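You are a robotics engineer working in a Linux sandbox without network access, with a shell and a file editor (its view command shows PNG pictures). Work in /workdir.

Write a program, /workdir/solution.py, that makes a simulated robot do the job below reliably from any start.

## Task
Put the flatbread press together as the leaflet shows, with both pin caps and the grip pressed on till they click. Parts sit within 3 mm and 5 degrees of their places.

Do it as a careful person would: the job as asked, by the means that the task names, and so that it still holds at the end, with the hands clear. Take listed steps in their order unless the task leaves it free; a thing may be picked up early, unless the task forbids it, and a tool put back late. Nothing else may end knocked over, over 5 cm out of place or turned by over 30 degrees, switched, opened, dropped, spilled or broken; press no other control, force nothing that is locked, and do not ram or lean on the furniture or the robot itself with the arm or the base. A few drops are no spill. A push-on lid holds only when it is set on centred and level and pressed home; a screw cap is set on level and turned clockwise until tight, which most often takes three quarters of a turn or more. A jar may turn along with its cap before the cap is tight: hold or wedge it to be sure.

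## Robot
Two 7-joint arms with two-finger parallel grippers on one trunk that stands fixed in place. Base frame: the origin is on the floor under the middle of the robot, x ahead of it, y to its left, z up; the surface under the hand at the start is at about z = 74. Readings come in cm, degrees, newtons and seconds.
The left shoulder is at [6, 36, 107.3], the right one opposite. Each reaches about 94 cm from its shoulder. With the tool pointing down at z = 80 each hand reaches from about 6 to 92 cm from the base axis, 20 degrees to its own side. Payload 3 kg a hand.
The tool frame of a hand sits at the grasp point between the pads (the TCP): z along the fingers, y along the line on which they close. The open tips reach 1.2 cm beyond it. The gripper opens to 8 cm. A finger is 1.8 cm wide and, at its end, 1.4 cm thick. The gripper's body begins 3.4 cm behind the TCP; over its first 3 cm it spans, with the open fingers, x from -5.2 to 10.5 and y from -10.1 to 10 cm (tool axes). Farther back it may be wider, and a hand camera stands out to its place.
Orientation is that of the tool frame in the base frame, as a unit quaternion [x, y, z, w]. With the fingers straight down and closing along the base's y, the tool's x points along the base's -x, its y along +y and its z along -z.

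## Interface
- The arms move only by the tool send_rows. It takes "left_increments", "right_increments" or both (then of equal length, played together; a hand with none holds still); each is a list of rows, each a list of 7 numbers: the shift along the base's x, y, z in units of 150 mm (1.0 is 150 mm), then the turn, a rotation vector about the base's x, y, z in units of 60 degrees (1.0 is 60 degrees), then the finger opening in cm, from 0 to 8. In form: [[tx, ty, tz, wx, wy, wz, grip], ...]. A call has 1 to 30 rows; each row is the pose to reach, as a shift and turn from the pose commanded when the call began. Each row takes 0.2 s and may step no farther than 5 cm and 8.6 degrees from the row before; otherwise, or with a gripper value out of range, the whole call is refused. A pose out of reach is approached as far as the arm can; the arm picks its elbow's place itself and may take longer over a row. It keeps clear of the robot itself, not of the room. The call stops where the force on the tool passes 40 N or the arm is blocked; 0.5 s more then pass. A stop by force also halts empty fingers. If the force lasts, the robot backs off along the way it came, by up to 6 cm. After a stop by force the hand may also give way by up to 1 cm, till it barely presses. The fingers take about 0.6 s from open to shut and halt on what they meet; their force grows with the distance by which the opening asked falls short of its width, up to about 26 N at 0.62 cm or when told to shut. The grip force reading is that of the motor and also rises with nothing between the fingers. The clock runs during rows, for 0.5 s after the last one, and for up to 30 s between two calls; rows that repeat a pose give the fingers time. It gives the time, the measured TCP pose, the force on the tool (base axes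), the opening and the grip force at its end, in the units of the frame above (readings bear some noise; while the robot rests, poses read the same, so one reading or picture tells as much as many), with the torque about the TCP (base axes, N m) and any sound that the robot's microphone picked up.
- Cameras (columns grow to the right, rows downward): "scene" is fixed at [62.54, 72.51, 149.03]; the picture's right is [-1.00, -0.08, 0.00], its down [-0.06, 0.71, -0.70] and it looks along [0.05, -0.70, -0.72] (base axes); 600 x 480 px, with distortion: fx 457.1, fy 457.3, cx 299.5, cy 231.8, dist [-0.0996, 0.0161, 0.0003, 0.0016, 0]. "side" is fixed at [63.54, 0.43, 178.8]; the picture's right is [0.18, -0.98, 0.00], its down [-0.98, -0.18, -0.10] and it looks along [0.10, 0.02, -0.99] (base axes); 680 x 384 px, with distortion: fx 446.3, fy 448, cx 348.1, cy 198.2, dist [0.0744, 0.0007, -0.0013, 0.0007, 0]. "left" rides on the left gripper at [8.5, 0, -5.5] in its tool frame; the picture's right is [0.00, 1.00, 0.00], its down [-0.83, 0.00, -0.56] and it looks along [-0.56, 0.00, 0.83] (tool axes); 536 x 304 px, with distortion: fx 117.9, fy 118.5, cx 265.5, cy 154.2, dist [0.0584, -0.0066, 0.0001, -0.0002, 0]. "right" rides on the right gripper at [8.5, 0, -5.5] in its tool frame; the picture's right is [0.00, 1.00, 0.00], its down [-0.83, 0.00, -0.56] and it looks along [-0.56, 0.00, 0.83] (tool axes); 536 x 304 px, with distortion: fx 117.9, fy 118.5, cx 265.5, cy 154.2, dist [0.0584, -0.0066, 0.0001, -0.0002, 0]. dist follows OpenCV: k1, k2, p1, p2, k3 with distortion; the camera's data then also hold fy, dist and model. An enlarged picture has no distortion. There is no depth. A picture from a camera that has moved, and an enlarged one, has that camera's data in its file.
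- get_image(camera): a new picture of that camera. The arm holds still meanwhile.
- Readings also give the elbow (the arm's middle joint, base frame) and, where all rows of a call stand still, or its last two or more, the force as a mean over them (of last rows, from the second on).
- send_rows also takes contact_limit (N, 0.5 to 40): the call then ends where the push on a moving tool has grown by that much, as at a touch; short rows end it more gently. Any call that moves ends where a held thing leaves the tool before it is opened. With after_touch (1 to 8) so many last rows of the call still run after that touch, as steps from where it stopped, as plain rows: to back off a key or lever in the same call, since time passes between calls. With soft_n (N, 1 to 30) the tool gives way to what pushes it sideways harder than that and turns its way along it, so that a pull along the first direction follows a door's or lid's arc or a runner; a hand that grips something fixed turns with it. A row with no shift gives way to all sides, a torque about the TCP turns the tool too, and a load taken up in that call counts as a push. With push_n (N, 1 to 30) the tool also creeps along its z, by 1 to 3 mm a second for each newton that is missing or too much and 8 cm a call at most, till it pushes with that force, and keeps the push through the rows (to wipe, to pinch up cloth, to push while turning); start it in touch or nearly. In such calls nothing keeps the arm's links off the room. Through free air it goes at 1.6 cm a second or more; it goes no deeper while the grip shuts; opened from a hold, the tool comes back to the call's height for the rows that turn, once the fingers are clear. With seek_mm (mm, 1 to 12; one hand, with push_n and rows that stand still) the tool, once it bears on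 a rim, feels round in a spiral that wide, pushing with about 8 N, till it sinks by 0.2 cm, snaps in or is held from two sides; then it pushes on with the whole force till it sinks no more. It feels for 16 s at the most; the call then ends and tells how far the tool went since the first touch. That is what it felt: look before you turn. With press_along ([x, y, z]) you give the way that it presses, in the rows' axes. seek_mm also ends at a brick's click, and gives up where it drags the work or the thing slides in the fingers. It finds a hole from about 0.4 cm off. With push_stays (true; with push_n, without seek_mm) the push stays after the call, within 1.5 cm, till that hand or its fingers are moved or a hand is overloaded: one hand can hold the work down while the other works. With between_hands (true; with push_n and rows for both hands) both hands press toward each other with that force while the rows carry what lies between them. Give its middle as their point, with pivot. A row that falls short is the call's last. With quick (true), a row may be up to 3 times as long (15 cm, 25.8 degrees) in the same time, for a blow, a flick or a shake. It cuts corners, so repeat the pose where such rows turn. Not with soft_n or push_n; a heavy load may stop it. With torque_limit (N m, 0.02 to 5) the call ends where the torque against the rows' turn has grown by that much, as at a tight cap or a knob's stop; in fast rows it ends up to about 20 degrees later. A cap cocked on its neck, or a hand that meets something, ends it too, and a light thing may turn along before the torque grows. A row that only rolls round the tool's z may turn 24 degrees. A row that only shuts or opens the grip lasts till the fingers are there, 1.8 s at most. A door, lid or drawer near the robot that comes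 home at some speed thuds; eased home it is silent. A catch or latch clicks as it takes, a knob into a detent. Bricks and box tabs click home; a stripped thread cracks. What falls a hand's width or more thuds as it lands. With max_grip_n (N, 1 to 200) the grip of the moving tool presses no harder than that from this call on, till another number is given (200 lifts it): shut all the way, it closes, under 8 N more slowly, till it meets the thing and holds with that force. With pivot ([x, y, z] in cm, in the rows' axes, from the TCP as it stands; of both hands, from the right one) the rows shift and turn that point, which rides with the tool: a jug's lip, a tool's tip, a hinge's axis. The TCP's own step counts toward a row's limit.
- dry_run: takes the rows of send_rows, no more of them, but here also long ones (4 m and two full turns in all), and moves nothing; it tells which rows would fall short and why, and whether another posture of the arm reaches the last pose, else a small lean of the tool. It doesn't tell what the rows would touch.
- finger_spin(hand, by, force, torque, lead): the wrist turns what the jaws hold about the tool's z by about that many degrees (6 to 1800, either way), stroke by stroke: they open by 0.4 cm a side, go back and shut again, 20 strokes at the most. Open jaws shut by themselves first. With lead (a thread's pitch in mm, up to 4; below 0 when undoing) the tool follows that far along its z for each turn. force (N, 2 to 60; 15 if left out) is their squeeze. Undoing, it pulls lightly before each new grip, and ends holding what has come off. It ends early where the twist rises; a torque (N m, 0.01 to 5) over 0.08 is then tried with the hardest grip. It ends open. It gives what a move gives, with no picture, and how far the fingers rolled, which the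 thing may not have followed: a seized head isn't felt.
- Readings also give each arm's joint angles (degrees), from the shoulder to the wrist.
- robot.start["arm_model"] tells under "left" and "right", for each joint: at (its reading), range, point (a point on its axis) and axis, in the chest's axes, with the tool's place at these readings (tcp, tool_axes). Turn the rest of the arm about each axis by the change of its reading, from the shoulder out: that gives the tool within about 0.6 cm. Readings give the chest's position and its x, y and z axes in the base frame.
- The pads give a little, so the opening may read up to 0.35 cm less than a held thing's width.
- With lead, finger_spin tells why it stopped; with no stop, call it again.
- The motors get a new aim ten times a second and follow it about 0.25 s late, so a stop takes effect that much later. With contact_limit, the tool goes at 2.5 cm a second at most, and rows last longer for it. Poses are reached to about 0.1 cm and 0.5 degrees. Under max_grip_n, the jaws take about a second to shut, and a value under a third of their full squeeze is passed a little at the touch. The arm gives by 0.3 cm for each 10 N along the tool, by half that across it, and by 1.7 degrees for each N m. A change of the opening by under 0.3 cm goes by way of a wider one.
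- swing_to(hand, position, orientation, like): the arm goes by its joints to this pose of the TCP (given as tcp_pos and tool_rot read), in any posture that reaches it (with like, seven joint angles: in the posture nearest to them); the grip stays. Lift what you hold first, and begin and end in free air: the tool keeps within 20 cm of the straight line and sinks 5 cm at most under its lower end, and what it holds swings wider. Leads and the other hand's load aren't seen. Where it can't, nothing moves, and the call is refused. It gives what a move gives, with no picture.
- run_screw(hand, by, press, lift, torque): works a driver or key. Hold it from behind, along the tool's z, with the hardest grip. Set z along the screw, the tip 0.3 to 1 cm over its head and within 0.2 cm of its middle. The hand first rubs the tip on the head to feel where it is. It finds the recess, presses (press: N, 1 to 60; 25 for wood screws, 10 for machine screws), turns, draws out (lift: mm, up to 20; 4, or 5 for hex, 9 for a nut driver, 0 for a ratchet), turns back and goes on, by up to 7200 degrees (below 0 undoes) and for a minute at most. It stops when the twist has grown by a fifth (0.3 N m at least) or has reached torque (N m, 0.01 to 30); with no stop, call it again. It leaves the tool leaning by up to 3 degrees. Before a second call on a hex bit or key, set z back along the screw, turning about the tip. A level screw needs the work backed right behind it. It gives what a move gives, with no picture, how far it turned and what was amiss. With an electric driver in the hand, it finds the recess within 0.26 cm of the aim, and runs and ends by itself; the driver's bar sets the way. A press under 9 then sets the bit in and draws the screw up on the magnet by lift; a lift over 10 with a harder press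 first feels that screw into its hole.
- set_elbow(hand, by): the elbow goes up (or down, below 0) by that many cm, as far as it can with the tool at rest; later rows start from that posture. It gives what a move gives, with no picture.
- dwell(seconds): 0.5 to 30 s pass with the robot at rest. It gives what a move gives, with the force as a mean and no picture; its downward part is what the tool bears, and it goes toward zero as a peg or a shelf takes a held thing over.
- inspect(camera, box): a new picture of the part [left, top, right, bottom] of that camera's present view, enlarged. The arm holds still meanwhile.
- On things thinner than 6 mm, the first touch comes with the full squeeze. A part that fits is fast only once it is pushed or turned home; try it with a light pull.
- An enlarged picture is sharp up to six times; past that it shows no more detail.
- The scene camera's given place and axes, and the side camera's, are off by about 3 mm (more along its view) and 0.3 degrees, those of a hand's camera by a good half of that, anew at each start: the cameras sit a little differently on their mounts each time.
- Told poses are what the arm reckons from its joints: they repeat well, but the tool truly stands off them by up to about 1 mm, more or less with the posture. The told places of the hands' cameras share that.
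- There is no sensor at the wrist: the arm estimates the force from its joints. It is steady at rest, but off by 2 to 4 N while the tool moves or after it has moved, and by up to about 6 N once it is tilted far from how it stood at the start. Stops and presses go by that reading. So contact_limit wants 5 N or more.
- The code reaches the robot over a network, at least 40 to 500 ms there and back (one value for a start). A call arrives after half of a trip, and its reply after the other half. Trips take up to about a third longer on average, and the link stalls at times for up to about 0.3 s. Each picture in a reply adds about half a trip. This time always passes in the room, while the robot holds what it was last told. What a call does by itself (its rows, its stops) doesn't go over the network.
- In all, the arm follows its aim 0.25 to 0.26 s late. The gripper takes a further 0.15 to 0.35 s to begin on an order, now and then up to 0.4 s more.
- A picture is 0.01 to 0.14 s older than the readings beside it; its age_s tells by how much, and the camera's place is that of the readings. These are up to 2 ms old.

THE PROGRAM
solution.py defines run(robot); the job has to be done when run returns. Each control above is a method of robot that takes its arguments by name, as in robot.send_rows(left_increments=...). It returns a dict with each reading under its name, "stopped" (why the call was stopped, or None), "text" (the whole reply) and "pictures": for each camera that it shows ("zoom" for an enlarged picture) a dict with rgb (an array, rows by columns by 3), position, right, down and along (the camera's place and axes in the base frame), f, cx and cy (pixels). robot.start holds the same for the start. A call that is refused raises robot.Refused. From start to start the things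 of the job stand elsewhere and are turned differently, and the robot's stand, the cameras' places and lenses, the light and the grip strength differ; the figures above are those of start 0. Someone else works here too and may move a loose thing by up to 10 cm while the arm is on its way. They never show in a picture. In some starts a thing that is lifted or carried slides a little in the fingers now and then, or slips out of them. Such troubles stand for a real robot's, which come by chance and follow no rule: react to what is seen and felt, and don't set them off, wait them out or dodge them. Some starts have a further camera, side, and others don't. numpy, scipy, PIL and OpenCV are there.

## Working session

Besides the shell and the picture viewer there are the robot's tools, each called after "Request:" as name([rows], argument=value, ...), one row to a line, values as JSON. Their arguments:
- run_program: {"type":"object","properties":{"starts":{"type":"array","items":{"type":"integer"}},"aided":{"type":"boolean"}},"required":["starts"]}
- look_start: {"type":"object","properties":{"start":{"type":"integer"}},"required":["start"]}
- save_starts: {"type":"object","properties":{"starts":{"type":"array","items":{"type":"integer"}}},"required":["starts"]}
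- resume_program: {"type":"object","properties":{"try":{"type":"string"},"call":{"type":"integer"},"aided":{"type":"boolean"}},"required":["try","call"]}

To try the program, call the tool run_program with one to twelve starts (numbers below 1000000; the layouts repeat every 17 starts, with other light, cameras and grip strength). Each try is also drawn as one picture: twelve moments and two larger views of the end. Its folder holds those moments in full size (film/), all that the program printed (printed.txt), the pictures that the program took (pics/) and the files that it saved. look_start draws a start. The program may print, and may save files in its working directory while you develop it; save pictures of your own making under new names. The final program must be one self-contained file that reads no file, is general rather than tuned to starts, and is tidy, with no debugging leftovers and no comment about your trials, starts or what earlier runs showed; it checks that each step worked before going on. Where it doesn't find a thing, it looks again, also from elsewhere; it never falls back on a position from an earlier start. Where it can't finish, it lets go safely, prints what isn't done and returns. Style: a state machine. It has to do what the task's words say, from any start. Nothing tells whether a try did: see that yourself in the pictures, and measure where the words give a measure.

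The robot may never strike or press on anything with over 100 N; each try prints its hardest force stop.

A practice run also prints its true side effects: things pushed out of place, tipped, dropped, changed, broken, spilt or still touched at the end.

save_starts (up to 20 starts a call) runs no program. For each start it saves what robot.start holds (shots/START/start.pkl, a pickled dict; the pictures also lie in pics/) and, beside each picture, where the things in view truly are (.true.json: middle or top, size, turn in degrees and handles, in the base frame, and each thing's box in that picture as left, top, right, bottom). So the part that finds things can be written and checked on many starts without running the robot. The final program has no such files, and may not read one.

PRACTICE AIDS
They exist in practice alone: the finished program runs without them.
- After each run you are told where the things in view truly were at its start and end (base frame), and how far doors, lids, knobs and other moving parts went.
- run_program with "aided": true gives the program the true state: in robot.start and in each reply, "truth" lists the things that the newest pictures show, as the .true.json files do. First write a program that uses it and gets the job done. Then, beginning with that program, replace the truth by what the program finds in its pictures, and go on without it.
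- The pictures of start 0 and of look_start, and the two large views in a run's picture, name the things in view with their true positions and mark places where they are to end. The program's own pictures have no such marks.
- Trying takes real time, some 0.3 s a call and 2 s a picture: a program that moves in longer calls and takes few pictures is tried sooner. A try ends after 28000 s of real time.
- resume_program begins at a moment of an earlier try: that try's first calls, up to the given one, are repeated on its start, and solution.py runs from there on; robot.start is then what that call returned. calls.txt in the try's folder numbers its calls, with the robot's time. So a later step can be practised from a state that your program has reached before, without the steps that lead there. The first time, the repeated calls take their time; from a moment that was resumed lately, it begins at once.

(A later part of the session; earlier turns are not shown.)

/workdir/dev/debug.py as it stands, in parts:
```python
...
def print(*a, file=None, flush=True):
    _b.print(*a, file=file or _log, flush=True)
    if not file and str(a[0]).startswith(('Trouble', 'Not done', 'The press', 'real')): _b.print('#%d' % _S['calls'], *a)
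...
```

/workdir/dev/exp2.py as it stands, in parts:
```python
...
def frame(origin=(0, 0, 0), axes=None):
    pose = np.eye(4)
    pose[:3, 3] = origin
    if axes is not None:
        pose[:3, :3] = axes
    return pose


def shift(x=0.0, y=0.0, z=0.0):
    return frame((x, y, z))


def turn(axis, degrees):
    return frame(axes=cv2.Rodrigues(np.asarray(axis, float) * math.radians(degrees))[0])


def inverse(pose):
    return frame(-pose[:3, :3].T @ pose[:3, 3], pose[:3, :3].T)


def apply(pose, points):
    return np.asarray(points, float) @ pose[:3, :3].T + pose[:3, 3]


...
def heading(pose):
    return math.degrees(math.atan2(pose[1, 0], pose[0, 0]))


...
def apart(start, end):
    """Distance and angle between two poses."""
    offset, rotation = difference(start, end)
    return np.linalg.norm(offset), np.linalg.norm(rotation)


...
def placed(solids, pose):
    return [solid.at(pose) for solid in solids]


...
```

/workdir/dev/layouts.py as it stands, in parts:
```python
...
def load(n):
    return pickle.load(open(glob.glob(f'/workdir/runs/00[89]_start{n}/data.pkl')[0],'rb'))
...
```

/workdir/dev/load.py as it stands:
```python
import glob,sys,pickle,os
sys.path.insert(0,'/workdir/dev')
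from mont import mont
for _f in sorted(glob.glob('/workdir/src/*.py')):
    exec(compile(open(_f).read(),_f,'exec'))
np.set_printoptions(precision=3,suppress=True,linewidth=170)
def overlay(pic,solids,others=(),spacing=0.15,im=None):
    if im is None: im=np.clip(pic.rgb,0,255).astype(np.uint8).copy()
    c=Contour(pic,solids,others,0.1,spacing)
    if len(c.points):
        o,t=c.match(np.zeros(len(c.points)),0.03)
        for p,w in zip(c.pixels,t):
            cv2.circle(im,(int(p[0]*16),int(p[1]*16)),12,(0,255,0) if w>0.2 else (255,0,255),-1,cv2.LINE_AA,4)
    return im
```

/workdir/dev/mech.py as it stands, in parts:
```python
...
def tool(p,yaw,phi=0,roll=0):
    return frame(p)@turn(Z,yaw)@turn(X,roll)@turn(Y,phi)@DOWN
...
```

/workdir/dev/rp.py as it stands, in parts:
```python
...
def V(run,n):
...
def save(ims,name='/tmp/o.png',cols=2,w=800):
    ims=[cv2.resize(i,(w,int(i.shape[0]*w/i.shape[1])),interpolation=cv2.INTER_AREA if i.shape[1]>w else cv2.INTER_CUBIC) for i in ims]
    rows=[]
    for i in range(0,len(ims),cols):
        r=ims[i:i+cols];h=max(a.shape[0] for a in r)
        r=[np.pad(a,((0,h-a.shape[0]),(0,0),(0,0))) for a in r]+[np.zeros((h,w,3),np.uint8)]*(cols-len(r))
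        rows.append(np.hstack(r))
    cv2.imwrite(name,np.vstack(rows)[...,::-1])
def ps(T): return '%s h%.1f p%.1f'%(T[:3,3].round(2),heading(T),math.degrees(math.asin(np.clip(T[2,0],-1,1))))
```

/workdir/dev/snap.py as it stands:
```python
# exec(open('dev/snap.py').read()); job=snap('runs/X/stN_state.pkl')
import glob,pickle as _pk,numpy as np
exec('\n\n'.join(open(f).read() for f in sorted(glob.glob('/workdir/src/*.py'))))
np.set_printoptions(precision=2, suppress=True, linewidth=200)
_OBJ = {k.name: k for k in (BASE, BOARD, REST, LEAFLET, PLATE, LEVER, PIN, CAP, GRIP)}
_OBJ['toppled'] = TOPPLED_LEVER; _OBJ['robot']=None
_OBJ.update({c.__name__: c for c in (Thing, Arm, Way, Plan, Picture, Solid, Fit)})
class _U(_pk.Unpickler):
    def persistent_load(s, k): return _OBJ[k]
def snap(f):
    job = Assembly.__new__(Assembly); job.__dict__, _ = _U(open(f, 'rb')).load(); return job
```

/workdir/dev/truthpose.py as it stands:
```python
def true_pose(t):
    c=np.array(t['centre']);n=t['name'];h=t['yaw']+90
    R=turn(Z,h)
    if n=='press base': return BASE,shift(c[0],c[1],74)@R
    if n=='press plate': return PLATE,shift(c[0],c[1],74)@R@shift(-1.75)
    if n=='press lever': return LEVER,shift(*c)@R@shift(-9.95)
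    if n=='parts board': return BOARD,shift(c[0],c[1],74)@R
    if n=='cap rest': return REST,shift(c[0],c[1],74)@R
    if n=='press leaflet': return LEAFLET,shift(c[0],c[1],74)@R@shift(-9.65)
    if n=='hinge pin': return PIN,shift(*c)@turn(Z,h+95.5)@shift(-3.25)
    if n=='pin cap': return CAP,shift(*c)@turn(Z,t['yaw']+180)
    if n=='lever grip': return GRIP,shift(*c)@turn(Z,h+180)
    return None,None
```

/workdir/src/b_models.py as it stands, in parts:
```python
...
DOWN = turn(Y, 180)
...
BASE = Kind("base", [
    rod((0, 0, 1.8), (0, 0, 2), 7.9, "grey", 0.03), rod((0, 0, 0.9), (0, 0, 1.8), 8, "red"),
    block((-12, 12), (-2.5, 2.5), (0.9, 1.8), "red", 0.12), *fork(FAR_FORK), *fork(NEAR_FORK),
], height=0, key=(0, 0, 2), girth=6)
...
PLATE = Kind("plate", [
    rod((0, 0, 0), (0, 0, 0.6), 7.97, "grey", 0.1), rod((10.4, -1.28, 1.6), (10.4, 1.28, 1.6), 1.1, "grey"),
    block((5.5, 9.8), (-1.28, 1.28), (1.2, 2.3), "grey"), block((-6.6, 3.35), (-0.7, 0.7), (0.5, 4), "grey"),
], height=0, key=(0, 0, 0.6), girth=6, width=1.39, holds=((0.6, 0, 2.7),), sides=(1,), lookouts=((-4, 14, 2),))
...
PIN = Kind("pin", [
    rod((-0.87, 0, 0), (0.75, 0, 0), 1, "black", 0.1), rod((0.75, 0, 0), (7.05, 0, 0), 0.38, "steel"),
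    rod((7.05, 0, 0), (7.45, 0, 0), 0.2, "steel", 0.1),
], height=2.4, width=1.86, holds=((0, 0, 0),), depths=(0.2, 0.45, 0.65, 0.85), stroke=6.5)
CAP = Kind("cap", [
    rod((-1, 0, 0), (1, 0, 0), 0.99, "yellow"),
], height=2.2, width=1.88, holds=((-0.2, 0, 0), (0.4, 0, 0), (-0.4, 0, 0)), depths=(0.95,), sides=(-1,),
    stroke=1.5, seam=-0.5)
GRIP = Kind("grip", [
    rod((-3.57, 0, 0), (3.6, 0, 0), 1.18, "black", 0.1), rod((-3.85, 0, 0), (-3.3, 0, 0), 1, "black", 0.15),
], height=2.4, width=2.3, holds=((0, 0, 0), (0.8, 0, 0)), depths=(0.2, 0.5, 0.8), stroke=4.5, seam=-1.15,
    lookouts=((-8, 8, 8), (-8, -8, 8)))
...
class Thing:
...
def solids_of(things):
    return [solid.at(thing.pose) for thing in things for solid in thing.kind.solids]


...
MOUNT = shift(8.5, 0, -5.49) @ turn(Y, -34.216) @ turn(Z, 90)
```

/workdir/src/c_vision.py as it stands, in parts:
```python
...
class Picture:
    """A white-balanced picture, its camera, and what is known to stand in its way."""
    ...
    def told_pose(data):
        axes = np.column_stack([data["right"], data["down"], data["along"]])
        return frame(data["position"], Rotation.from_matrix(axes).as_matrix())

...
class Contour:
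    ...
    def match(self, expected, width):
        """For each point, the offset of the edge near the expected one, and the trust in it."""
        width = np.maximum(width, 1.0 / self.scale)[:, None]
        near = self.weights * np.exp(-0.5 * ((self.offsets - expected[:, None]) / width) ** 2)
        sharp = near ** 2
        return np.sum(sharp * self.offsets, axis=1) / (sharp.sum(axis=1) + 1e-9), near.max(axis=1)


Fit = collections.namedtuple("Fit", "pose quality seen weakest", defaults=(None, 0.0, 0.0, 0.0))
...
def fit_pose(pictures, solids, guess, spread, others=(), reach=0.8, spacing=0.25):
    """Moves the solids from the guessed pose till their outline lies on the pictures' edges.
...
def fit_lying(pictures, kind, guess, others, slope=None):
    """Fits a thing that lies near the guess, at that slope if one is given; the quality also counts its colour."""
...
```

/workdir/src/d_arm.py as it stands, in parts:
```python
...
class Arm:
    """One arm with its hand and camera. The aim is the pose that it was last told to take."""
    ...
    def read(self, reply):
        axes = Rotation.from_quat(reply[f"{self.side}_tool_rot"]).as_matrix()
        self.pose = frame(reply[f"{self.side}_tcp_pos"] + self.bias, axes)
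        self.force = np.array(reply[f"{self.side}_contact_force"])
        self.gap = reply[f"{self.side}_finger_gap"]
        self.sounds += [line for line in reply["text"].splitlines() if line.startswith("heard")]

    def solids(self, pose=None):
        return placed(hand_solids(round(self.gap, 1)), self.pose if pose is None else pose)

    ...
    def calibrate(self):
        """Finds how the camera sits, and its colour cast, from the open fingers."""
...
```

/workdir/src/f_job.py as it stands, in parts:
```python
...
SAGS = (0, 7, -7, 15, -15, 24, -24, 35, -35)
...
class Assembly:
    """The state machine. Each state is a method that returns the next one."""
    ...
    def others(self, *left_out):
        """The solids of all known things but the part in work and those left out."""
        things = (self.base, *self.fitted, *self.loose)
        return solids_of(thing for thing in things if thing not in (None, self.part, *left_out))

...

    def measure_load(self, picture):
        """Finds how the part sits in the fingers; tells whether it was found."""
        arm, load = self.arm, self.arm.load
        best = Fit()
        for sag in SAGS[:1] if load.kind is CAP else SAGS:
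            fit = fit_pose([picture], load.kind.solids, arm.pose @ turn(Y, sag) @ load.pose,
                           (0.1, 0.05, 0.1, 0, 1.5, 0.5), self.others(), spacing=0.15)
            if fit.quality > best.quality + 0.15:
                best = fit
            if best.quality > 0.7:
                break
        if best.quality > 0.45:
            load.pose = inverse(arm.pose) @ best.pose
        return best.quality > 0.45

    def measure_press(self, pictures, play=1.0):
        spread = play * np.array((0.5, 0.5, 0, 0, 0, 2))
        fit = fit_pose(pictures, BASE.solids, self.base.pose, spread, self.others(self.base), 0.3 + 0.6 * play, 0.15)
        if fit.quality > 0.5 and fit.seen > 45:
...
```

```bash
cd /workdir && (python3 dev/t_load.py grip 022 027 029 031 037 > /tmp/g.txt &  python3 dev/t_load.py cap 022 027 029 031 037 > /tmp/c.txt; wait); cat /tmp/g.txt | sort -k4,4 -s; python3 - <<'E'
import re,numpy as np
for f in ('/tmp/c.txt','/tmp/g.txt'):
    R=[]
    for l in open(f):
        R.append([[float(x) for x in re.findall(r'-?\d+\.\d+',seg)[:4]] for seg in l.split('|')[1:]])
    R=np.array(R);np.set_printoptions(precision=2,suppress=True)
    print(f,len(R));
    for i,n in enumerate(('nom','tight','chain','ml')): print(n,'mean',R[:,i].mean(0),'sd',R[:,i].std(0))
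E
```

```text
022  38 l head true  1 | nom p  1.4 e[ 0.05 -0.11 -0.13] | tight p  1.4 e[ 0.04 -0.11 -0.10] q0.93 | chain p  0.4 e[ 0.07 -0.10 -0.02] q0.96 | ml p  0.4 e[ 0.09 -0.10 -0.00] q0.95
022  40 l head true  0 | nom p  0.8 e[-0.01 -0.02 -0.15] | tight p  1.0 e[-0.01  0.01 -0.08] q0.92 | chain p -0.0 e[ 0.06  0.04  0.04] q0.97 | ml p -0.3 e[ 0.08  0.05  0.07] q0.98
022  46 r head true -1 | nom p -1.0 e[-0.02  0.00 -0.16] | tight p -1.0 e[-0.04 -0.00 -0.12] q0.88 | chain p -0.0 e[-0.01 -0.00 -0.12] q0.87 | ml p -0.6 e[-0.00 -0.01 -0.08] q0.87
022  47 l head true  1 | nom p  1.3 e[-0.14  0.02 -0.12] | tight p  1.3 e[-0.07  0.02 -0.12] q0.92 | chain p  0.5 e[-0.08  0.03 -0.10] q0.95 | ml p  0.3 e[-0.07  0.04 -0.07] q0.93
022  48 r head true -1 | nom p -1.3 e[-0.11 -0.01 -0.10] | tight p -1.3 e[-0.09 -0.01 -0.09] q0.87 | chain p -0.1 e[-0.09  0.01 -0.14] q0.89 | ml p -0.6 e[-0.09  0.00 -0.11] q0.88
022  49 l head true  1 | nom p  0.8 e[-0.13  0.14  0.13] | tight p  0.7 e[ 0.02  0.13  0.06] q0.91 | chain p  0.5 e[-0.01  0.12  0.00] q0.94 | ml p  0.4 e[-0.01  0.12  0.02] q0.93
022   5 r head true  0 | nom p -1.3 e[-0.11  0.07  0.01] | tight p -1.2 e[-0.01  0.07  0.01] q0.90 | chain p  0.1 e[-0.02  0.09 -0.06] q0.90 | ml p -0.1 e[-0.01  0.08 -0.04] q0.90
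022  50 r head true  0 | nom p -0.6 e[-0.09  0.00 -0.14] | tight p -0.5 e[-0.08 -0.01 -0.09] q0.95 | chain p  0.1 e[-0.04 -0.02 -0.07] q0.93 | ml p -0.1 e[-0.03 -0.02 -0.05] q0.93
027  63 r head true -1 | nom p -1.4 e[-0.13 -0.06 -0.12] | tight p -1.4 e[-0.11 -0.05 -0.10] q0.81 | chain p -0.3 e[-0.03 -0.07 -0.05] q0.90 | ml p -0.8 e[-0.02 -0.07 -0.03] q0.89
027  64 r head true  0 | nom p -1.1 e[-0.03  0.04 -0.14] | tight p -1.0 e[-0.01  0.03 -0.11] q0.88 | chain p  0.1 e[ 0.00  0.04 -0.13] q0.89 | ml p -0.3 e[ 0.01  0.03 -0.10] q0.88
027  65 r head true -1 | nom p -1.3 e[ 0.05  0.07 -0.22] | tight p -1.2 e[-0.00  0.06 -0.18] q0.80 | chain p -0.3 e[ 0.08  0.04 -0.11] q0.89 | ml p -0.8 e[ 0.09  0.02 -0.08] q0.88
029  76 r head true -1 | nom p -1.0 e[ 0.06 -0.13 -0.10] | tight p -1.0 e[ 0.07 -0.13 -0.08] q0.84 | chain p  0.0 e[ 0.10 -0.13 -0.09] q0.84 | ml p -0.3 e[ 0.11 -0.14 -0.07] q0.85
031  82 l head true  0 | nom p  0.8 e[ 0.02 -0.12 -0.03] | tight p  0.8 e[ 0.07 -0.12 -0.05] q0.91 | chain p -0.2 e[ 0.05 -0.11 -0.01] q0.94 | ml p -0.3 e[ 0.05 -0.11 -0.01] q0.94
027  61 l tip  true  0 | nom p  0.5 e[-0.06  0.02 -0.00] | tight p  0.4 e[-0.19  0.03 -0.01] q0.78 | chain p -1.5 e[-0.14 -0.01  0.06] q0.97 | ml p -1.7 e[-0.18 -0.01  0.09] q0.96
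027  62 r tip  true -1 | nom p -0.2 e[-0.03  0.02 -0.09] | tight p -0.1 e[-0.09  0.02 -0.08] q0.88 | chain p -0.5 e[-0.06  0.02 -0.09] q0.89 | ml p -0.3 e[-0.09  0.01 -0.08] q0.89
027  66 l tip  true  0 | nom p  0.1 e[-0.19 -0.05 -0.01] | tight p  0.0 e[-0.17 -0.05 -0.00] q0.90 | chain p  0.2 e[-0.18 -0.05 -0.01] q0.90 | ml p  0.3 e[-0.21 -0.05  0.01] q0.92
027  67 r tip  true  0 | nom p  0.3 e[ 0.10  0.04 -0.14] | tight p  0.1 e[ 0.04  0.01 -0.07] q0.98 | chain p  0.1 e[-0.01  0.00 -0.05] q1.00 | ml p  0.4 e[-0.06 -0.00 -0.03] q0.99
027  68 l tip  true  0 | nom p  0.6 e[-0.01  0.01 -0.06] | tight p  0.6 e[-0.10  0.02 -0.03] q0.75 | chain p  0.0 e[-0.10  0.01 -0.01] q0.80 | ml p  0.3 e[-0.16  0.02  0.01] q0.81
027  69 l tip  true  0 | nom p  0.2 e[ 0.02 -0.05 -0.10] | tight p  0.2 e[-0.00 -0.03 -0.09] q0.73 | chain p -0.2 e[ 0.02 -0.03 -0.08] q0.74 | ml p -0.1 e[-0.03 -0.03 -0.06] q0.76
027  70 l tip  true -1 | nom p -0.6 e[ 0.15 -0.16 -0.15] | tight p -0.7 e[ 0.07 -0.13 -0.07] q0.98 | chain p -0.5 e[-0.01 -0.12 -0.02] q0.99 | ml p -0.3 e[-0.06 -0.11  0.00] q0.99
027  71 l tip  true  0 | nom p  0.1 e[-0.02  0.00 -0.05] | tight p  0.0 e[-0.04  0.02 -0.04] q0.96 | chain p -0.1 e[-0.04  0.02 -0.04] q0.96 | ml p  0.1 e[-0.07  0.02 -0.02] q0.98
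027  72 l tip  true  0 | nom p  0.3 e[-0.05  0.00 -0.03] | tight p  0.3 e[-0.16  0.00 -0.04] q0.79 | chain p -0.1 e[-0.10 -0.00 -0.05] q0.78 | ml p  0.0 e[-0.13  0.00 -0.04] q0.79
029  73 l tip  true -1 | nom p  1.0 e[-0.18 -0.01  0.06] | tight p  1.0 e[-0.21  0.01  0.04] q0.76 | chain p  0.1 e[-0.12  0.01  0.04] q0.76 | ml p  1.3 e[-0.12  0.01 -0.02] q0.81
029  74 l tip  true  0 | nom p  0.8 e[-0.10  0.07  0.01] | tight p  0.8 e[-0.09  0.08  0.02] q0.87 | chain p  0.5 e[-0.06  0.08  0.01] q0.89 | ml p  0.6 e[-0.08  0.08  0.02] q0.89
029  75 l tip  true  0 | nom p  0.1 e[ 0.16 -0.15 -0.03] | tight p  0.1 e[ 0.05 -0.12 -0.01] q0.92 | chain p -0.2 e[ 0.06 -0.12  0.00] q0.94 | ml p  0.1 e[-0.00 -0.12  0.02] q0.93
029  77 r tip  true  0 | nom p -0.1 e[ 0.03 -0.00 -0.21] | tight p -0.3 e[ 0.07 -0.02 -0.13] q1.00 | chain p -0.2 e[ 0.01 -0.04 -0.10] q1.00 | ml p -0.0 e[-0.03 -0.04 -0.09] q1.00
029  79 r tip  true  0 | nom p  0.2 e[-0.03  0.05 -0.07] | tight p  0.2 e[-0.13  0.08 -0.12] q0.93 | chain p  0.6 e[-0.15  0.08 -0.13] q0.93 | ml p  0.8 e[-0.20  0.08 -0.11] q0.95
031  81 l tip  true  0 | nom p  0.5 e[ 0.07  0.06 -0.00] | tight p  0.4 e[-0.07  0.06  0.01] q0.98 | chain p  0.0 e[-0.02  0.06 -0.01] q0.98 | ml p  0.2 e[-0.06  0.06  0.01] q0.97
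031  83 l tip  true  0 | nom p  0.6 e[-0.04  0.02 -0.14] | tight p  0.7 e[ 0.02  0.06 -0.13] q0.67 | chain p  0.3 e[-0.05  0.06 -0.06] q0.78 | ml p  0.4 e[-0.07  0.06 -0.05] q0.79
031  85 l tip  true  0 | nom p  0.1 e[ 0.05 -0.19 -0.12] | tight p  0.1 e[-0.03 -0.17 -0.11] q0.83 | chain p  0.3 e[-0.07 -0.16 -0.09] q0.83 | ml p  0.5 e[-0.11 -0.16 -0.08] q0.83
037 112 l tip  true  0 | nom p  0.5 e[-0.06 -0.01 -0.01] | tight p  0.4 e[-0.12  0.03 -0.00] q0.87 | chain p  0.3 e[-0.12  0.03  0.00] q0.86 | ml p  0.3 e[-0.13  0.03  0.00] q0.86
/tmp/c.txt 65
nom mean [ 0.63  0.   -0.02  0.03] sd [0.43 0.06 0.1  0.09]
tight mean [ 0.62  0.01 -0.01  0.02] sd [0.42 0.06 0.1  0.08]
chain mean [-0.11  0.01 -0.07 -0.02] sd [0.32 0.06 0.07 0.06]
ml mean [-0.27  0.01 -0.07 -0.03] sd [0.51 0.06 0.07 0.05]
/tmp/g.txt 31
nom mean [ 0.04 -0.03 -0.01 -0.08] sd [0.8  0.09 0.08 0.08]
tight mean [ 0.03 -0.04 -0.01 -0.06] sd [0.79 0.08 0.07 0.06]
chain mean [-0.   -0.03 -0.01 -0.05] sd [0.39 0.07 0.07 0.05]
ml mean [-0.01 -0.05 -0.01 -0.03] sd [0.55 0.08 0.07 0.05]
```

```bash
cd /workdir && cat > dev/misses.py <<'E'
# repeated line-up pictures in runs of the final build: python3 dev/misses.py RUN..
import json,sys
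exec(open('/workdir/dev/snap.py').read())
for r in sys.argv[1:]:
  for d in sorted(glob.glob(f'/workdir/runs/{r}*')):
    P=[(int(f.split('/')[-1][:3]),Picture.told_pose(json.load(open(f)))@inverse(MOUNT)) for f in sorted(glob.glob(d+'/pics/*zoom.json'))]
    groups=[[P[0]]]
    for p in P[1:]:
        if apart(groups[-1][-1][1],p[1])[0]<1.0: groups[-1].append(p)
        else: groups.append([p])
    print(d[-12:],['#%d x%d %s h%.0f'%(g[0][0],len(g),g[0][1][:3,3].round(0),heading(g[0][1])) for g in groups if len(g)>1 and (abs(g[0][1][1,0])>.7 or g[0][1][0,3]>80 or len(g)>2)])
E
python3 dev/misses.py 035 036 038
```

```text
035_start100 ['#141 x3 [70.  3. 84.] h-179']
035_start101 ['#143 x4 [70. -2. 84.] h-179']
035_start102 ['#43 x4 [73.  8. 81.] h0', '#145 x3 [70.  8. 84.] h-180']
035_start103 []
035_start104 ['#40 x4 [73.  8. 81.] h-1', '#144 x3 [70.  8. 84.] h-180']
035_start105 ['#140 x3 [70. 14. 84.] h180']
035_start106 ['#43 x4 [73.  9. 81.] h0', '#147 x4 [70.  8. 84.] h-180']
035_start107 []
035_start108 ['#145 x3 [69. 14. 84.] h180']
035_start109 []
035_start110 []
035_start111 ['#40 x3 [73. -2. 81.] h-1', '#141 x4 [70. -2. 84.] h-180']
036_start112 ['#77 x3 [82.  3. 80.] h91', '#116 x19 [82. 20. 84.] h89']
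036_start113 []
036_start114 ['#58 x4 [73.  3. 81.] h-1', '#163 x3 [70.  3. 84.] h-180']
036_start115 []
036_start116 ['#41 x3 [73.  3. 81.] h-1']
038_start119 ['#88 x4 [73.  8. 81.] h-1']
038_start120 ['#41 x4 [73.  8. 81.] h-0', '#148 x3 [70.  8. 84.] h-180']
038_start121 []
038_start122 ['#73 x7 [83.  3. 80.] h91']
038_start123 ['#43 x4 [73.  8. 81.] h-1']
038_start124 ['#61 x3 [73.  3. 81.] h-0', '#162 x3 [70.  4. 84.] h-180']
038_start125 ['#40 x4 [73. 13. 81.] h-0']
038_start126 []
038_start129 ['#150 x4 [70. 14. 84.] h-180']
038_start139 ['#181 x4 [66. 14. 84.] h180']
038_start142 ['#41 x4 [73. 13. 81.] h0']
038_start146 []
```

```bash
cd /workdir && python3 - <<'E'
s=open('src/f_job.py').read()
old=s[s.index("    def measure_load(self, picture):"):s.index("        if best.quality > 0.45:\n            load.pose")]
new='''    def measure_load(self, picture):
        """Finds how the part sits in the fingers; tells whether it was found.

        A pin's slope hardly shows in one picture, so it counts as unchanged unless it clearly is not.
        """
        def fit_sagged(sag, play):
            return fit_pose([picture], load.kind.solids, arm.pose @ turn(Y, sag) @ load.pose,
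                            (0.1, 0.05, 0.1 * play, 0, 1.5 * play, 0.5), self.others(), spacing=0.15)

        arm, load = self.arm, self.arm.load
        best = fit_sagged(0, 0.2) if load.kind is PIN else Fit()
        for sag in SAGS[:1] if load.kind is CAP else SAGS:
            fit = fit_sagged(sag, 1.0)
            if fit.quality > best.quality + 0.15:
                best = fit
            if best.quality > 0.7:
                break
'''
open('src/f_job.py','w').write(s.replace(old,new))
E
cat > dev/t_load2.py <<'E'
exec(open('/workdir/dev/rp.py').read())
import types
def pitch(T): return math.degrees(math.asin(np.clip(T[2,0],-1,1)))
R={}
for r in sys.argv[1:]:
  for d in sorted(glob.glob(f'/workdir/runs/{r}*')):
    run=os.path.basename(d);load=None
    for f in sorted(glob.glob(d+'/v*.pkl')):
        s=pickle.load(open(f,'rb'))
        if not s['load'] or s['load'][0]!='pin': load=None;continue
        if load is None: load=Thing(PIN,s['load'][1])
        p=V(run,int(f[-7:-4]));tool=s['tool'];oth=solids_of(p.world)
        job=types.SimpleNamespace(arm=types.SimpleNamespace(pose=tool,load=load),others=lambda:oth)
        Assembly.measure_load(job,p)
        ts=[t for t in s['truth'] if t['name']=='hinge pin']
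        if s['state']!='line_up' or not ts: continue
        c=apply(tool@load.pose,(3.25,0,0));t=min(ts,key=lambda t:np.linalg.norm(c-t['centre']))
        old=fit_pose([p],PIN.solids,tool@s['load'][1],(0.1,0.05,0.1,0,1.5,0.5),oth,spacing=.15).pose
        def tip(T): return apply(T,(3.25,0,0))[2]-t['centre'][2]+0.1+4.2*math.radians(pitch(T)+t['tilt']-90)
        side='tip' if load.pose[0,0]>0 else 'head';e=(tip(old),tip(tool@load.pose))
        R.setdefault(side,[]).append(e)
        if side=='tip' or max(map(abs,e))>.2: print(run,side,'old %.2f new %.2f'%e)
for k,v in R.items(): v=np.array(v);print(k,len(v),'rms',np.sqrt((v**2).mean(0)),'max',np.abs(v).max(0))
E
python3 dev/t_load2.py 022 027 029 031 037
```

```text
022_start40 tip old 0.24 new 0.05
027_start61 tip old 0.24 new 0.03
027_start62 head old 0.32 new 0.15
027_start66 head old -0.03 new -0.30
027_start68 tip old -0.09 new 0.10
027_start71 tip old 0.28 new -0.16
029_start74 tip old 0.28 new 0.13
029_start74 head old 0.25 new -0.01
029_start77 head old 0.34 new 0.09
031_start81 head old -0.01 new -0.31
031_start85 tip old -0.27 new 0.00
037_start112 tip old 0.31 new 0.00
head 60 rms [0.108 0.098] max [0.339 0.312]
tip 7 rms [0.251 0.089] max [0.308 0.156]
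```

```bash
cd /workdir && python3 - <<'E'
exec(open('/workdir/dev/rp.py').read())
import json
for run,sl in (('038_start119',slice(10,26)),('038_start120',slice(-22,None)),('038_start139',slice(-26,None))):
    print(run)
    for f in sorted(glob.glob(f'/workdir/runs/{run}/pics/*zoom.json'))[sl]:
        T=Picture.told_pose(json.load(open(f)))@inverse(MOUNT); print(' ',f[-13:-10],T[:3,3].round(1),T[:3,2].round(2),'h%.0f'%heading(T))
E
```

```text
038_start119
  032 [67.3 33.3 80.1] [ 0.  0. -1.] h-6
  034 [68.6 22.6 83.3] [-0.01 -0.   -1.  ] h0
  039 [73.   8.3 81.4] [-0.02 -0.   -1.  ] h-1
  049 [ 70.  -11.  103.9] [-0.17 -0.   -0.98] h180
  052 [ 70.  -21.  103.8] [-0.17 -0.   -0.98] h-180
  053 [ 70.  -21.  103.9] [-0.17 -0.   -0.98] h180
  056 [56.9 43.  88. ] [-0. -0. -1.] h180
  060 [68.6 22.6 83.3] [-0.01  0.   -1.  ] h0
  065 [72.9  8.4 81.4] [-0.01 -0.   -1.  ] h-1
  074 [ 70.  -10.9 104. ] [-0.17  0.   -0.99] h-180
  076 [ 70.  -21.1 103.9] [-0.17 -0.   -0.98] h-180
  077 [ 70.  -21.1 103.9] [-0.17 -0.   -0.98] h-180
  080 [57.  43.  87.9] [ 0.  0. -1.] h180
  084 [68.6 22.6 83.4] [-0.01 -0.   -1.  ] h0
  088 [72.9  8.4 81.4] [-0.02  0.   -1.  ] h-1
  090 [72.8  8.6 81.3] [-0.01 -0.   -1.  ] h0
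038_start120
  197 [76.4 30.  85. ] [ 0.15 -0.03 -0.99] h105
  199 [83.1 31.9 84.9] [ 0.15 -0.03 -0.99] h106
  206 [83.9 31.6 80.9] [ 0.2   0.06 -0.98] h107
  208 [61.6 14.3 87.4] [-0.  0. -1.] h90
  216 [61.6 14.4 83.5] [ 0.   -0.01 -1.  ] h90
  229 [ 81.  -13.4  84.9] [ 0.14 -0.03 -0.99] h-159
  232 [ 83.6 -20.   84.9] [ 0.14 -0.02 -0.99] h-159
  238 [ 84.4 -20.2  80.8] [ 0.18 -0.01 -0.98] h-158
  247 [57.6 -0.6 84.9] [ 0.34  0.07 -0.94] h178
  249 [57.7 -7.7 85. ] [ 0.35  0.06 -0.94] h178
  256 [60.9 -6.5 79.4] [ 0.35  0.06 -0.94] h178
  258 [77.7 16.4 89.1] [ 0.34 -0.13 -0.93] h-178
  260 [77.7  0.6 89.1] [ 0.34 -0.13 -0.93] h-178
  264 [77.8  0.6 89.1] [ 0.33 -0.13 -0.93] h-178
  273 [58.  -1.2 84.9] [ 0.34  0.13 -0.93] h-3
  275 [58.1 -8.2 84.9] [ 0.35  0.12 -0.93] h-3
  282 [60.2 -7.1 79.4] [ 0.34  0.06 -0.94] h-3
  284 [77.7 16.6 89.2] [ 0.34 -0.13 -0.93] h3
  286 [77.7  0.6 89.3] [ 0.34 -0.13 -0.93] h3
  289 [85.8  8.7 83.2] [ 0.32 -0.14 -0.94] h2
  299 [73.5 15.5 90. ] [ 0.   -0.01 -1.  ] h180
  301 [73.4  8.5 90. ] [ 0.  0. -1.] h-180
038_start139
  226 [54.6  9.1 86.6] [ 0.01 -0.   -1.  ] h-89
  228 [61.6  9.3 86.5] [-0.01 -0.01 -1.  ] h-89
  232 [77.5 38.5 84.9] [ 0.22  0.12 -0.97] h90
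  234 [84.4 38.4 84.8] [ 0.22  0.12 -0.97] h91
  240 [85.9 39.2 81.1] [ 0.21 -0.02 -0.98] h85
  243 [61.6 19.4 87.5] [-0.   -0.02 -1.  ] h90
  250 [61.7 19.5 83.5] [-0.   -0.01 -1.  ] h90
  264 [ 76.4 -24.8  85. ] [-0.02 -0.   -1.  ] h172
  266 [ 77.4 -17.9  84.9] [-0.02 -0.   -1.  ] h172
  272 [ 70. -11. 104.] [-0.18  0.   -0.98] h180
  274 [ 70.1 -21.1 103.9] [-0.17  0.   -0.99] h-180
  275 [ 70.1 -21.1 103.9] [-0.17  0.   -0.98] h-180
  278 [ 70.   19.1 103.9] [-0.18  0.   -0.98] h180
  280 [ 70.   29.  103.9] [-0.18  0.   -0.98] h180
  281 [ 70.   29.  103.9] [-0.17 -0.   -0.99] h180
  285 [ 75.2 -24.7  84.9] [ 0.14 -0.02 -0.99] h171
  287 [ 76.3 -17.8  84.9] [ 0.14 -0.02 -0.99] h171
  293 [ 77.1 -17.9  80.8] [ 0.17 -0.02 -0.99] h172
  302 [72.1  7.5 84.9] [ 0.18  0.01 -0.98] h-180
  304 [72.   0.5 84.9] [ 0.18  0.01 -0.98] h-180
  310 [73.6  0.5 79.2] [ 0.17 -0.   -0.98] h180
  313 [78.  21.8 89. ] [ 0.17 -0.27 -0.95] h-178
  315 [78.   5.7 88.9] [ 0.17 -0.27 -0.95] h-178
  318 [86.1 13.8 83. ] [ 0.17 -0.28 -0.95] h-177
  326 [73.4 20.6 90. ] [ 0.01  0.   -1.  ] h-180
  328 [73.6 13.5 90. ] [-0.01 -0.   -1.  ] h-180
```

```bash
cd /workdir; python3 - <<'E'
exec(open('/workdir/dev/rp.py').read())
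ims=[]
for r,n in ((119,34),(119,39),(119,88),(120,256),(120,258),(120,260),(139,264),(139,266),(139,287)):
    im=cv2.imread('/workdir/runs/038_start%d/pics/%03d_zoom.png'%(r,n))[...,::-1].copy()
    cv2.putText(im,'%d/%d'%(r,n),(10,40),0,1.2,(255,0,255),2);ims.append(im)
save(ims,cols=3,w=560)
E
```

```text
(no output)
```

View /tmp/o.png

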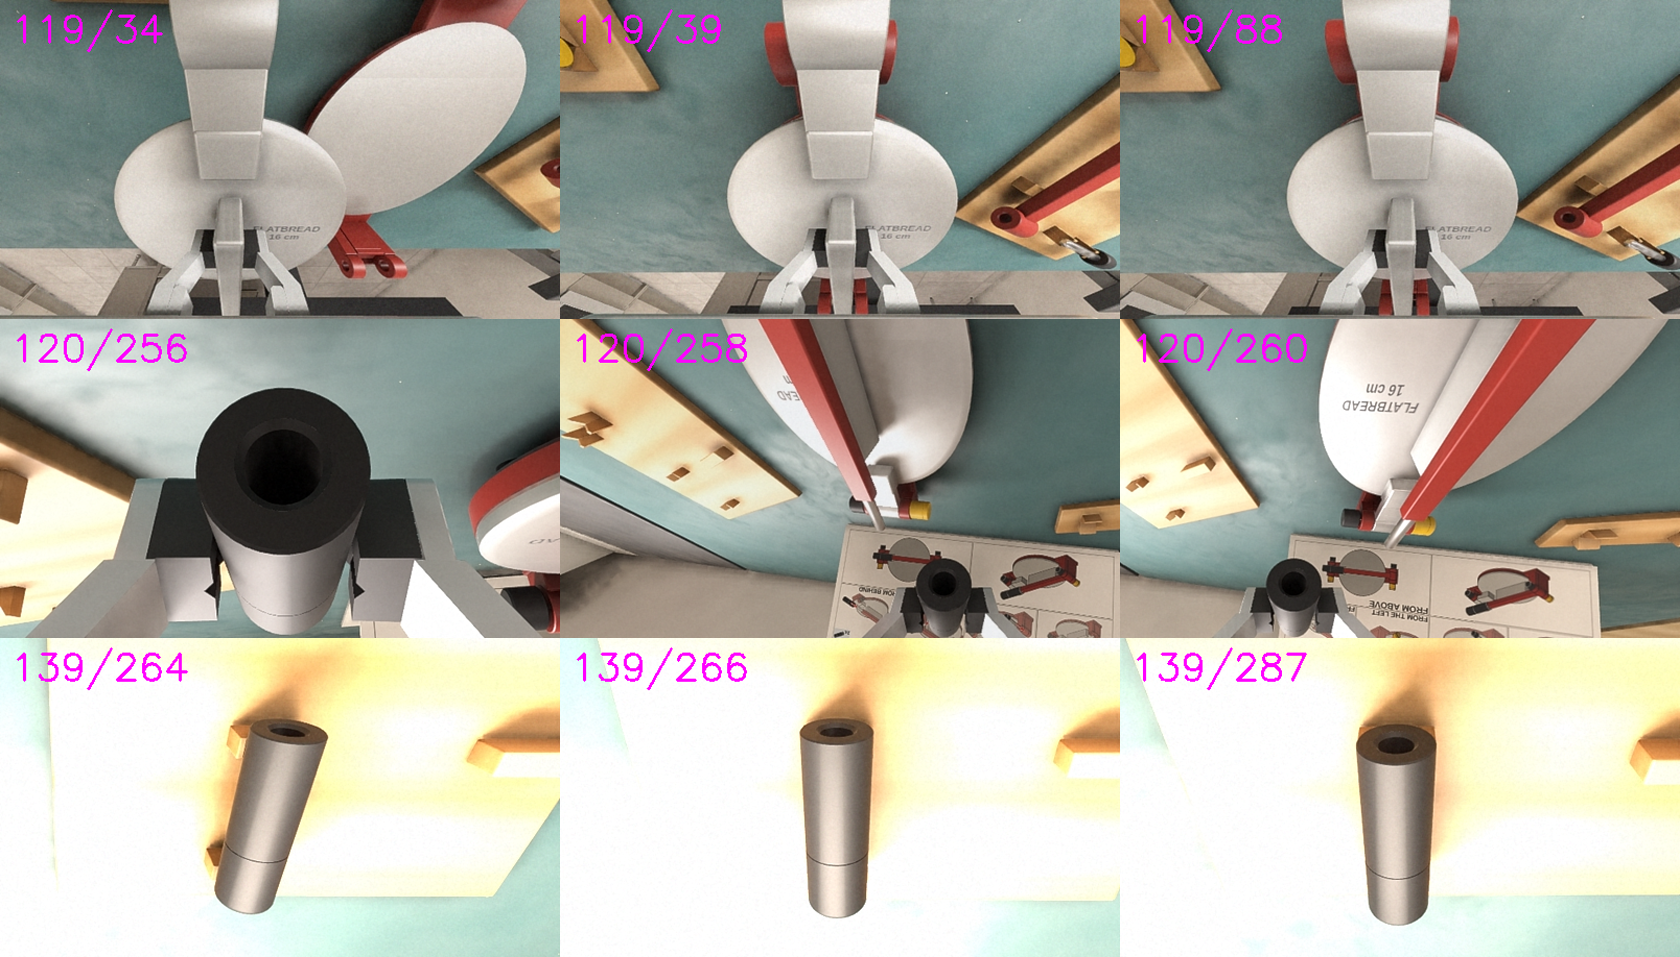

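```bash
cd /workdir && sed -n 215,310p src/c_vision.py; cat > dev/fin.py <<'E'
# reload pictures of a final-build run: F=Final('038_start139'); F.pic(n,'left',gap)
exec(open('/workdir/dev/rp.py').read())
import json,types
class Final:
    def __init__(s,run):
        s.d='/workdir/runs/'+run+'/pics/';s.arms={}
        ns=sorted(int(f[-13:-10]) for f in glob.glob(s.d+'*zoom.json'))
        for n in (ns[0],ns[4]):
            side='left' if s.data(n)['position'][1]>4 else 'right'
            a=Arm.__new__(Arm);a.mount,a.gains,a.gap=MOUNT,(1,1,1),8.;s.arms[side]=a
            a.pose=frame();a.look=lambda pts,n=n,side=side:s.pic(n,side);assert a.calibrate()
    def data(s,n): return dict(json.load(open(s.d+'%03d_zoom.json'%n)),rgb=cv2.imread(s.d+'%03d_zoom.png'%n)[...,::-1])
    def pic(s,n,side,gap=8.):
        a=s.arms[side];d=s.data(n);a.gap=gap;a.aim=a.pose=Picture.told_pose(d)@inverse(MOUNT)
        return Picture(d,a.pose@a.mount,a.gains,a.solids()[:5])
E
python3 - <<'E'
exec(open('/workdir/dev/fin.py').read())
F=Final('038_start139');print({k:a.gains for k,a in F.arms.items()})
ims=[]
for ns in ((264,266),(285,287)):
    P=[F.pic(n,'right') for n in ns]
    f=fit_lying(P,GRIP,shift(77.3,-18,76.9)@turn(Z,172),[],slope=0);print(ns,f.quality,ps(f.pose))
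    ims+=[overlay(p,placed(GRIP.solids,f.pose)) for p in P]
F=Final('038_start119')
for n0,n in ((34,39),(84,88)):
    p=F.pic(n0,'left',1.4);a=F.arms['left'];a.load=Thing(PLATE,inverse(shift(.6,0,2.7)@turn(Z,180)@DOWN))
    job=types.SimpleNamespace(arm=a,others=lambda:[]);print(Assembly.measure_load(job,p))
    p.screens+=placed(solids_of([a.load]),a.pose)
    f=fit_pose([p],BASE.solids,shift(72,8.5,73.9),(.5,.5,0,0,0,2),[],.9,.15);print(n0,f.quality,f.seen,ps(f.pose))
    p=F.pic(n,'left',1.4);Assembly.measure_load(job,p);p.screens+=placed(solids_of([a.load]),a.pose)
    f=fit_pose([p],BASE.solids,f.pose,.15*np.array((.5,.5,0,0,0,2)),[],.39,.15);print(n,f.quality,f.seen,ps(f.pose))
    ims.append(overlay(p,placed(BASE.solids,f.pose)))
save(ims,cols=2,w=760)
E
python3 - <<'E'
import glob,re
R=[]
for f in glob.glob('/workdir/runs/0[23]*/log.txt'):
    st=''
    for l in open(f):
        if l.startswith('['): st=l.split()[2]
        m=re.match(r'\s+press v\d+ q([\d.]+)/(\d+)',l)
        if m and st=='line_up' and float(m[1])<.62: R.append((float(m[1]),int(m[2]),f.split('/')[3][:3]+'/'+f.split('/')[3][9:]))
print(sorted(R))
E
```

```text
def likely_poses(picture, kind, posture, count, known=()):
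    """Slides the thing's outline from above over the table; gives the poses that suit best."""
    solids, key = placed(kind.solids, posture), apply(posture, kind.key)
    size = solids[0].half.max()
    step = np.clip(size / 12, 0.3, 1.0)
    points, normals, colours = silhouette(solids, (), key + 300 * Z, 0.5 + size / 8, 0.0005)
    seeds = table_grid(step, TABLE + kind.height + key[2])
    seeds = seeds[picture.contains(picture.project(seeds))]
    middle = np.median(picture.shade_at(seeds[:, None] + kind.girth * COMPASS[::3] @ (X, Y)), axis=2, keepdims=True)
    ring = picture.shade_at(seeds[:, None] + 1.7 * size * COMPASS[::2] @ (X, Y))
    stands_out = np.mean(edge_likeness(solids[0].colour, middle, ring) * off_table(middle), axis=1) > 0.4
    seeds = seeds[stands_out & (picture.shows(seeds) | (size > 10)) & unexplained(picture, kind, seeds, known)]
    if not len(seeds):
        return []
    yaws = np.arange(-kind.turns, kind.turns, np.clip(25 / np.abs(points - key).max(), 3, 15))
    sides = np.argmax(normals[:, :2] @ COMPASS[::6].T, axis=1)
    scores = np.zeros((len(yaws), len(seeds)))
    for score, yaw in zip(scores, yaws):
        inside, outside = (picture.shade_at(seeds[:, None] + apply(turn(Z, yaw), points - key + by * normals))
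                           for by in (-0.9 * step, 0.2 + step))
        edges = off_table(inside)
        for colour in set(colours):
            own = colours == colour
            edges[:, own] *= edge_likeness(colour, inside[..., own], outside[..., own])
        score += np.exp(np.mean([np.log(edges[:, sides == side].mean(axis=1) + 0.05) for side in set(sides)], axis=0))
    poses, enough = [], max(0.25, 0.6 * scores.max())
    while len(poses) < count and scores.max() > enough:
        i, j = np.unravel_index(scores.argmax(), scores.shape)
        poses.append(frame(seeds[j]) @ turn(Z, yaws[i]) @ frame(-key) @ posture)
        alike = np.abs((yaws - yaws[i] + 180) % 360 - 180) < 40
        scores[np.ix_(alike, np.linalg.norm(seeds - seeds[j], axis=1) < 1 + size)] = 0
    return poses


def coloured_share(picture, kind, pose, others):
    """How much of a thing in that pose has the colour that it should have in the picture."""
    solids, shares = placed(kind.solids, pose), []
    for solid in solids[:2]:
        points = apply(solid.pose, np.array(list(itertools.product((-0.45, 0, 0.45), repeat=3))) * solid.half)
        foremost = ray_depths(solids, picture.eye, points).argmin(axis=0)
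        uncovered = np.array([solids[i].colour == solid.colour for i in foremost])
        shade = picture.shade_at(points[uncovered & picture.shows(points, others)])
        if solid.colour and shade.size:
            bright = ramp(shade[2], 4.2, 4.8) if solid.colour == "steel" else 1
            shares.append(np.mean(colour_likeness(solid.colour, shade) * off_table(shade) * bright))
    return min(shares, default=0.0)


def mouth_evidence(pictures, kind, pose):
    """How dark a sleeve's bore and seam look where they would be with its mouth toward its x."""
    length, radius = kind.solids[0].half[:2]
    ring = np.array([(0, math.cos(a), math.sin(a)) for a in np.radians(range(0, 360, 10))])
    evidence = 0.0
    for picture in pictures:
        def light(x, circle):
            points = apply(pose, x * X + circle)
            points = points[picture.shows(points)]
            return np.mean(picture.shade_at(points)[2]) if len(points) else np.nan

        toward = unit(apply(inverse(pose), picture.eye) - length * X)
        if toward[0] > 0.25:
            evidence += np.nan_to_num(light(length, 0.75 * radius * ring) - light(length, 0.2 * ring) - 0.2)
        band = radius * ring[ring @ toward > 0.3]
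        profile = np.array([light(kind.seam + x, band) for x in np.arange(-0.32, 0.33, 0.04)])
        evidence += np.nan_to_num(np.minimum(profile[:-6], profile[6:]) - profile[3:-3]).max()
    return evidence


def fit_lying(pictures, kind, guess, others, slope=None):
    """Fits a thing that lies near the guess, at that slope if one is given; the quality also counts its colour."""
    spread = (1, 1, bool(kind.holds), 0, 0, 10)
    if slope is not None:
        guess = frame(guess[:3, 3]) @ turn(Z, heading(guess)) @ turn(Y, slope)
    elif kind.holds:
        spread = (1, 1, 1, 0, 6, 10) if kind.stroke else (1, 1, 1, 3 * (kind is PLATE), 3, 10)
    spacing = 0.15 + kind.solids[0].half.max() / 30
    fit = fit_pose(pictures, kind.solids, guess, spread, others, 1.2, spacing)
    again = fit_pose(pictures, kind.solids, fit.pose, spread, others, 0.5, spacing)
    share = max(coloured_share(picture, kind, again.pose, others) for picture in pictures)
    doubts = ramp(share, 0.1, 0.5) * ramp(again.seen, 8, 25) * ramp(again.weakest, -0.1, 0.4)
    return again._replace(quality=again.quality * doubts)


def seek(pictures, kind, others, known):
    """The best fit of a thing of that kind anywhere on the table, apart from the known solids."""
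    postures = [frame()] + [shift(z=z) for z in (-1.2, 2) if kind.holds and kind.height + z > 0]
    if kind is CAP:
        postures += [posture @ turn(Y, -90) for posture in postures]
    best = Fit()
    for posture, picture in itertools.product(postures, pictures[::-2]):
        if best.quality < 0.88:
            guesses = likely_poses(picture, kind, posture, 6, known)
            fits = (fit_lying(pictures, kind, guess, others) for guess in guesses)
            fits = (fit for fit in fits if unexplained(picture, kind, apply(fit.pose, [kind.key]), known).all())
            best = best_fit([best, *fits])
    return best
{'left': array([0.942, 0.993, 1.073], dtype=float32), 'right': array([0.954, 0.98 , 1.074], dtype=float32)}
(264, 266) 0.48993314389299286 [ 77.17 -17.96  76.82] h171.6 p0.0
(285, 287) 0.7645283100857857 [ 77.18 -17.95  76.81] h171.5 p0.0
True
34 0.9749412938927005 437 [72.17  8.38 73.9 ] h-0.9 p-0.0
39 0.4955804456138661 124 [72.1   8.37 73.9 ] h-1.0 p-0.0
True
84 0.9724813697616509 436 [72.14  8.41 73.9 ] h-0.8 p0.0
88 0.9614527266284363 123 [72.06  8.58 73.9 ] h0.1 p0.0
[(0.0, 0, '022/5'), (0.0, 0, '026/58'), (0.0, 0, '027/61'), (0.0, 0, '027/64'), (0.0, 107, '029/75'), (0.07, 117, '029/74'), (0.27, 41, '023/52'), (0.3, 41, '023/52'), (0.31, 40, '023/52'), (0.31, 45, '023/52'), (0.32, 44, '023/52'), (0.33, 41, '023/52'), (0.33, 43, '023/52'), (0.33, 45, '023/52'), (0.34, 39, '023/52'), (0.34, 41, '023/52'), (0.34, 46, '023/52'), (0.35, 43, '023/52'), (0.35, 45, '023/52'), (0.35, 46, '023/52'), (0.36, 41, '023/52'), (0.36, 43, '023/52'), (0.36, 46, '023/52'), (0.37, 42, '023/52'), (0.37, 43, '023/52'), (0.37, 44, '023/52'), (0.38, 42, '023/52'), (0.38, 43, '023/52'), (0.38, 44, '023/52'), (0.39, 44, '023/52'), (0.39, 44, '023/52'), (0.39, 46, '023/52'),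 (0.4, 44, '023/52'), (0.4, 44, '023/52'), (0.4, 45, '023/52'), (0.41, 42, '023/52'), (0.43, 42, '023/52'), (0.43, 48, '023/52'), (0.43, 53, '023/52'), (0.46, 53, '023/52'), (0.48, 55, '023/52'), (0.49, 47, '023/52'), (0.5, 55, '023/52'), (0.5, 56, '023/52'), (0.51, 58, '023/52'), (0.53, 57, '023/52'), (0.59, 105, '020/35'), (0.61, 124, '031/84')]
```

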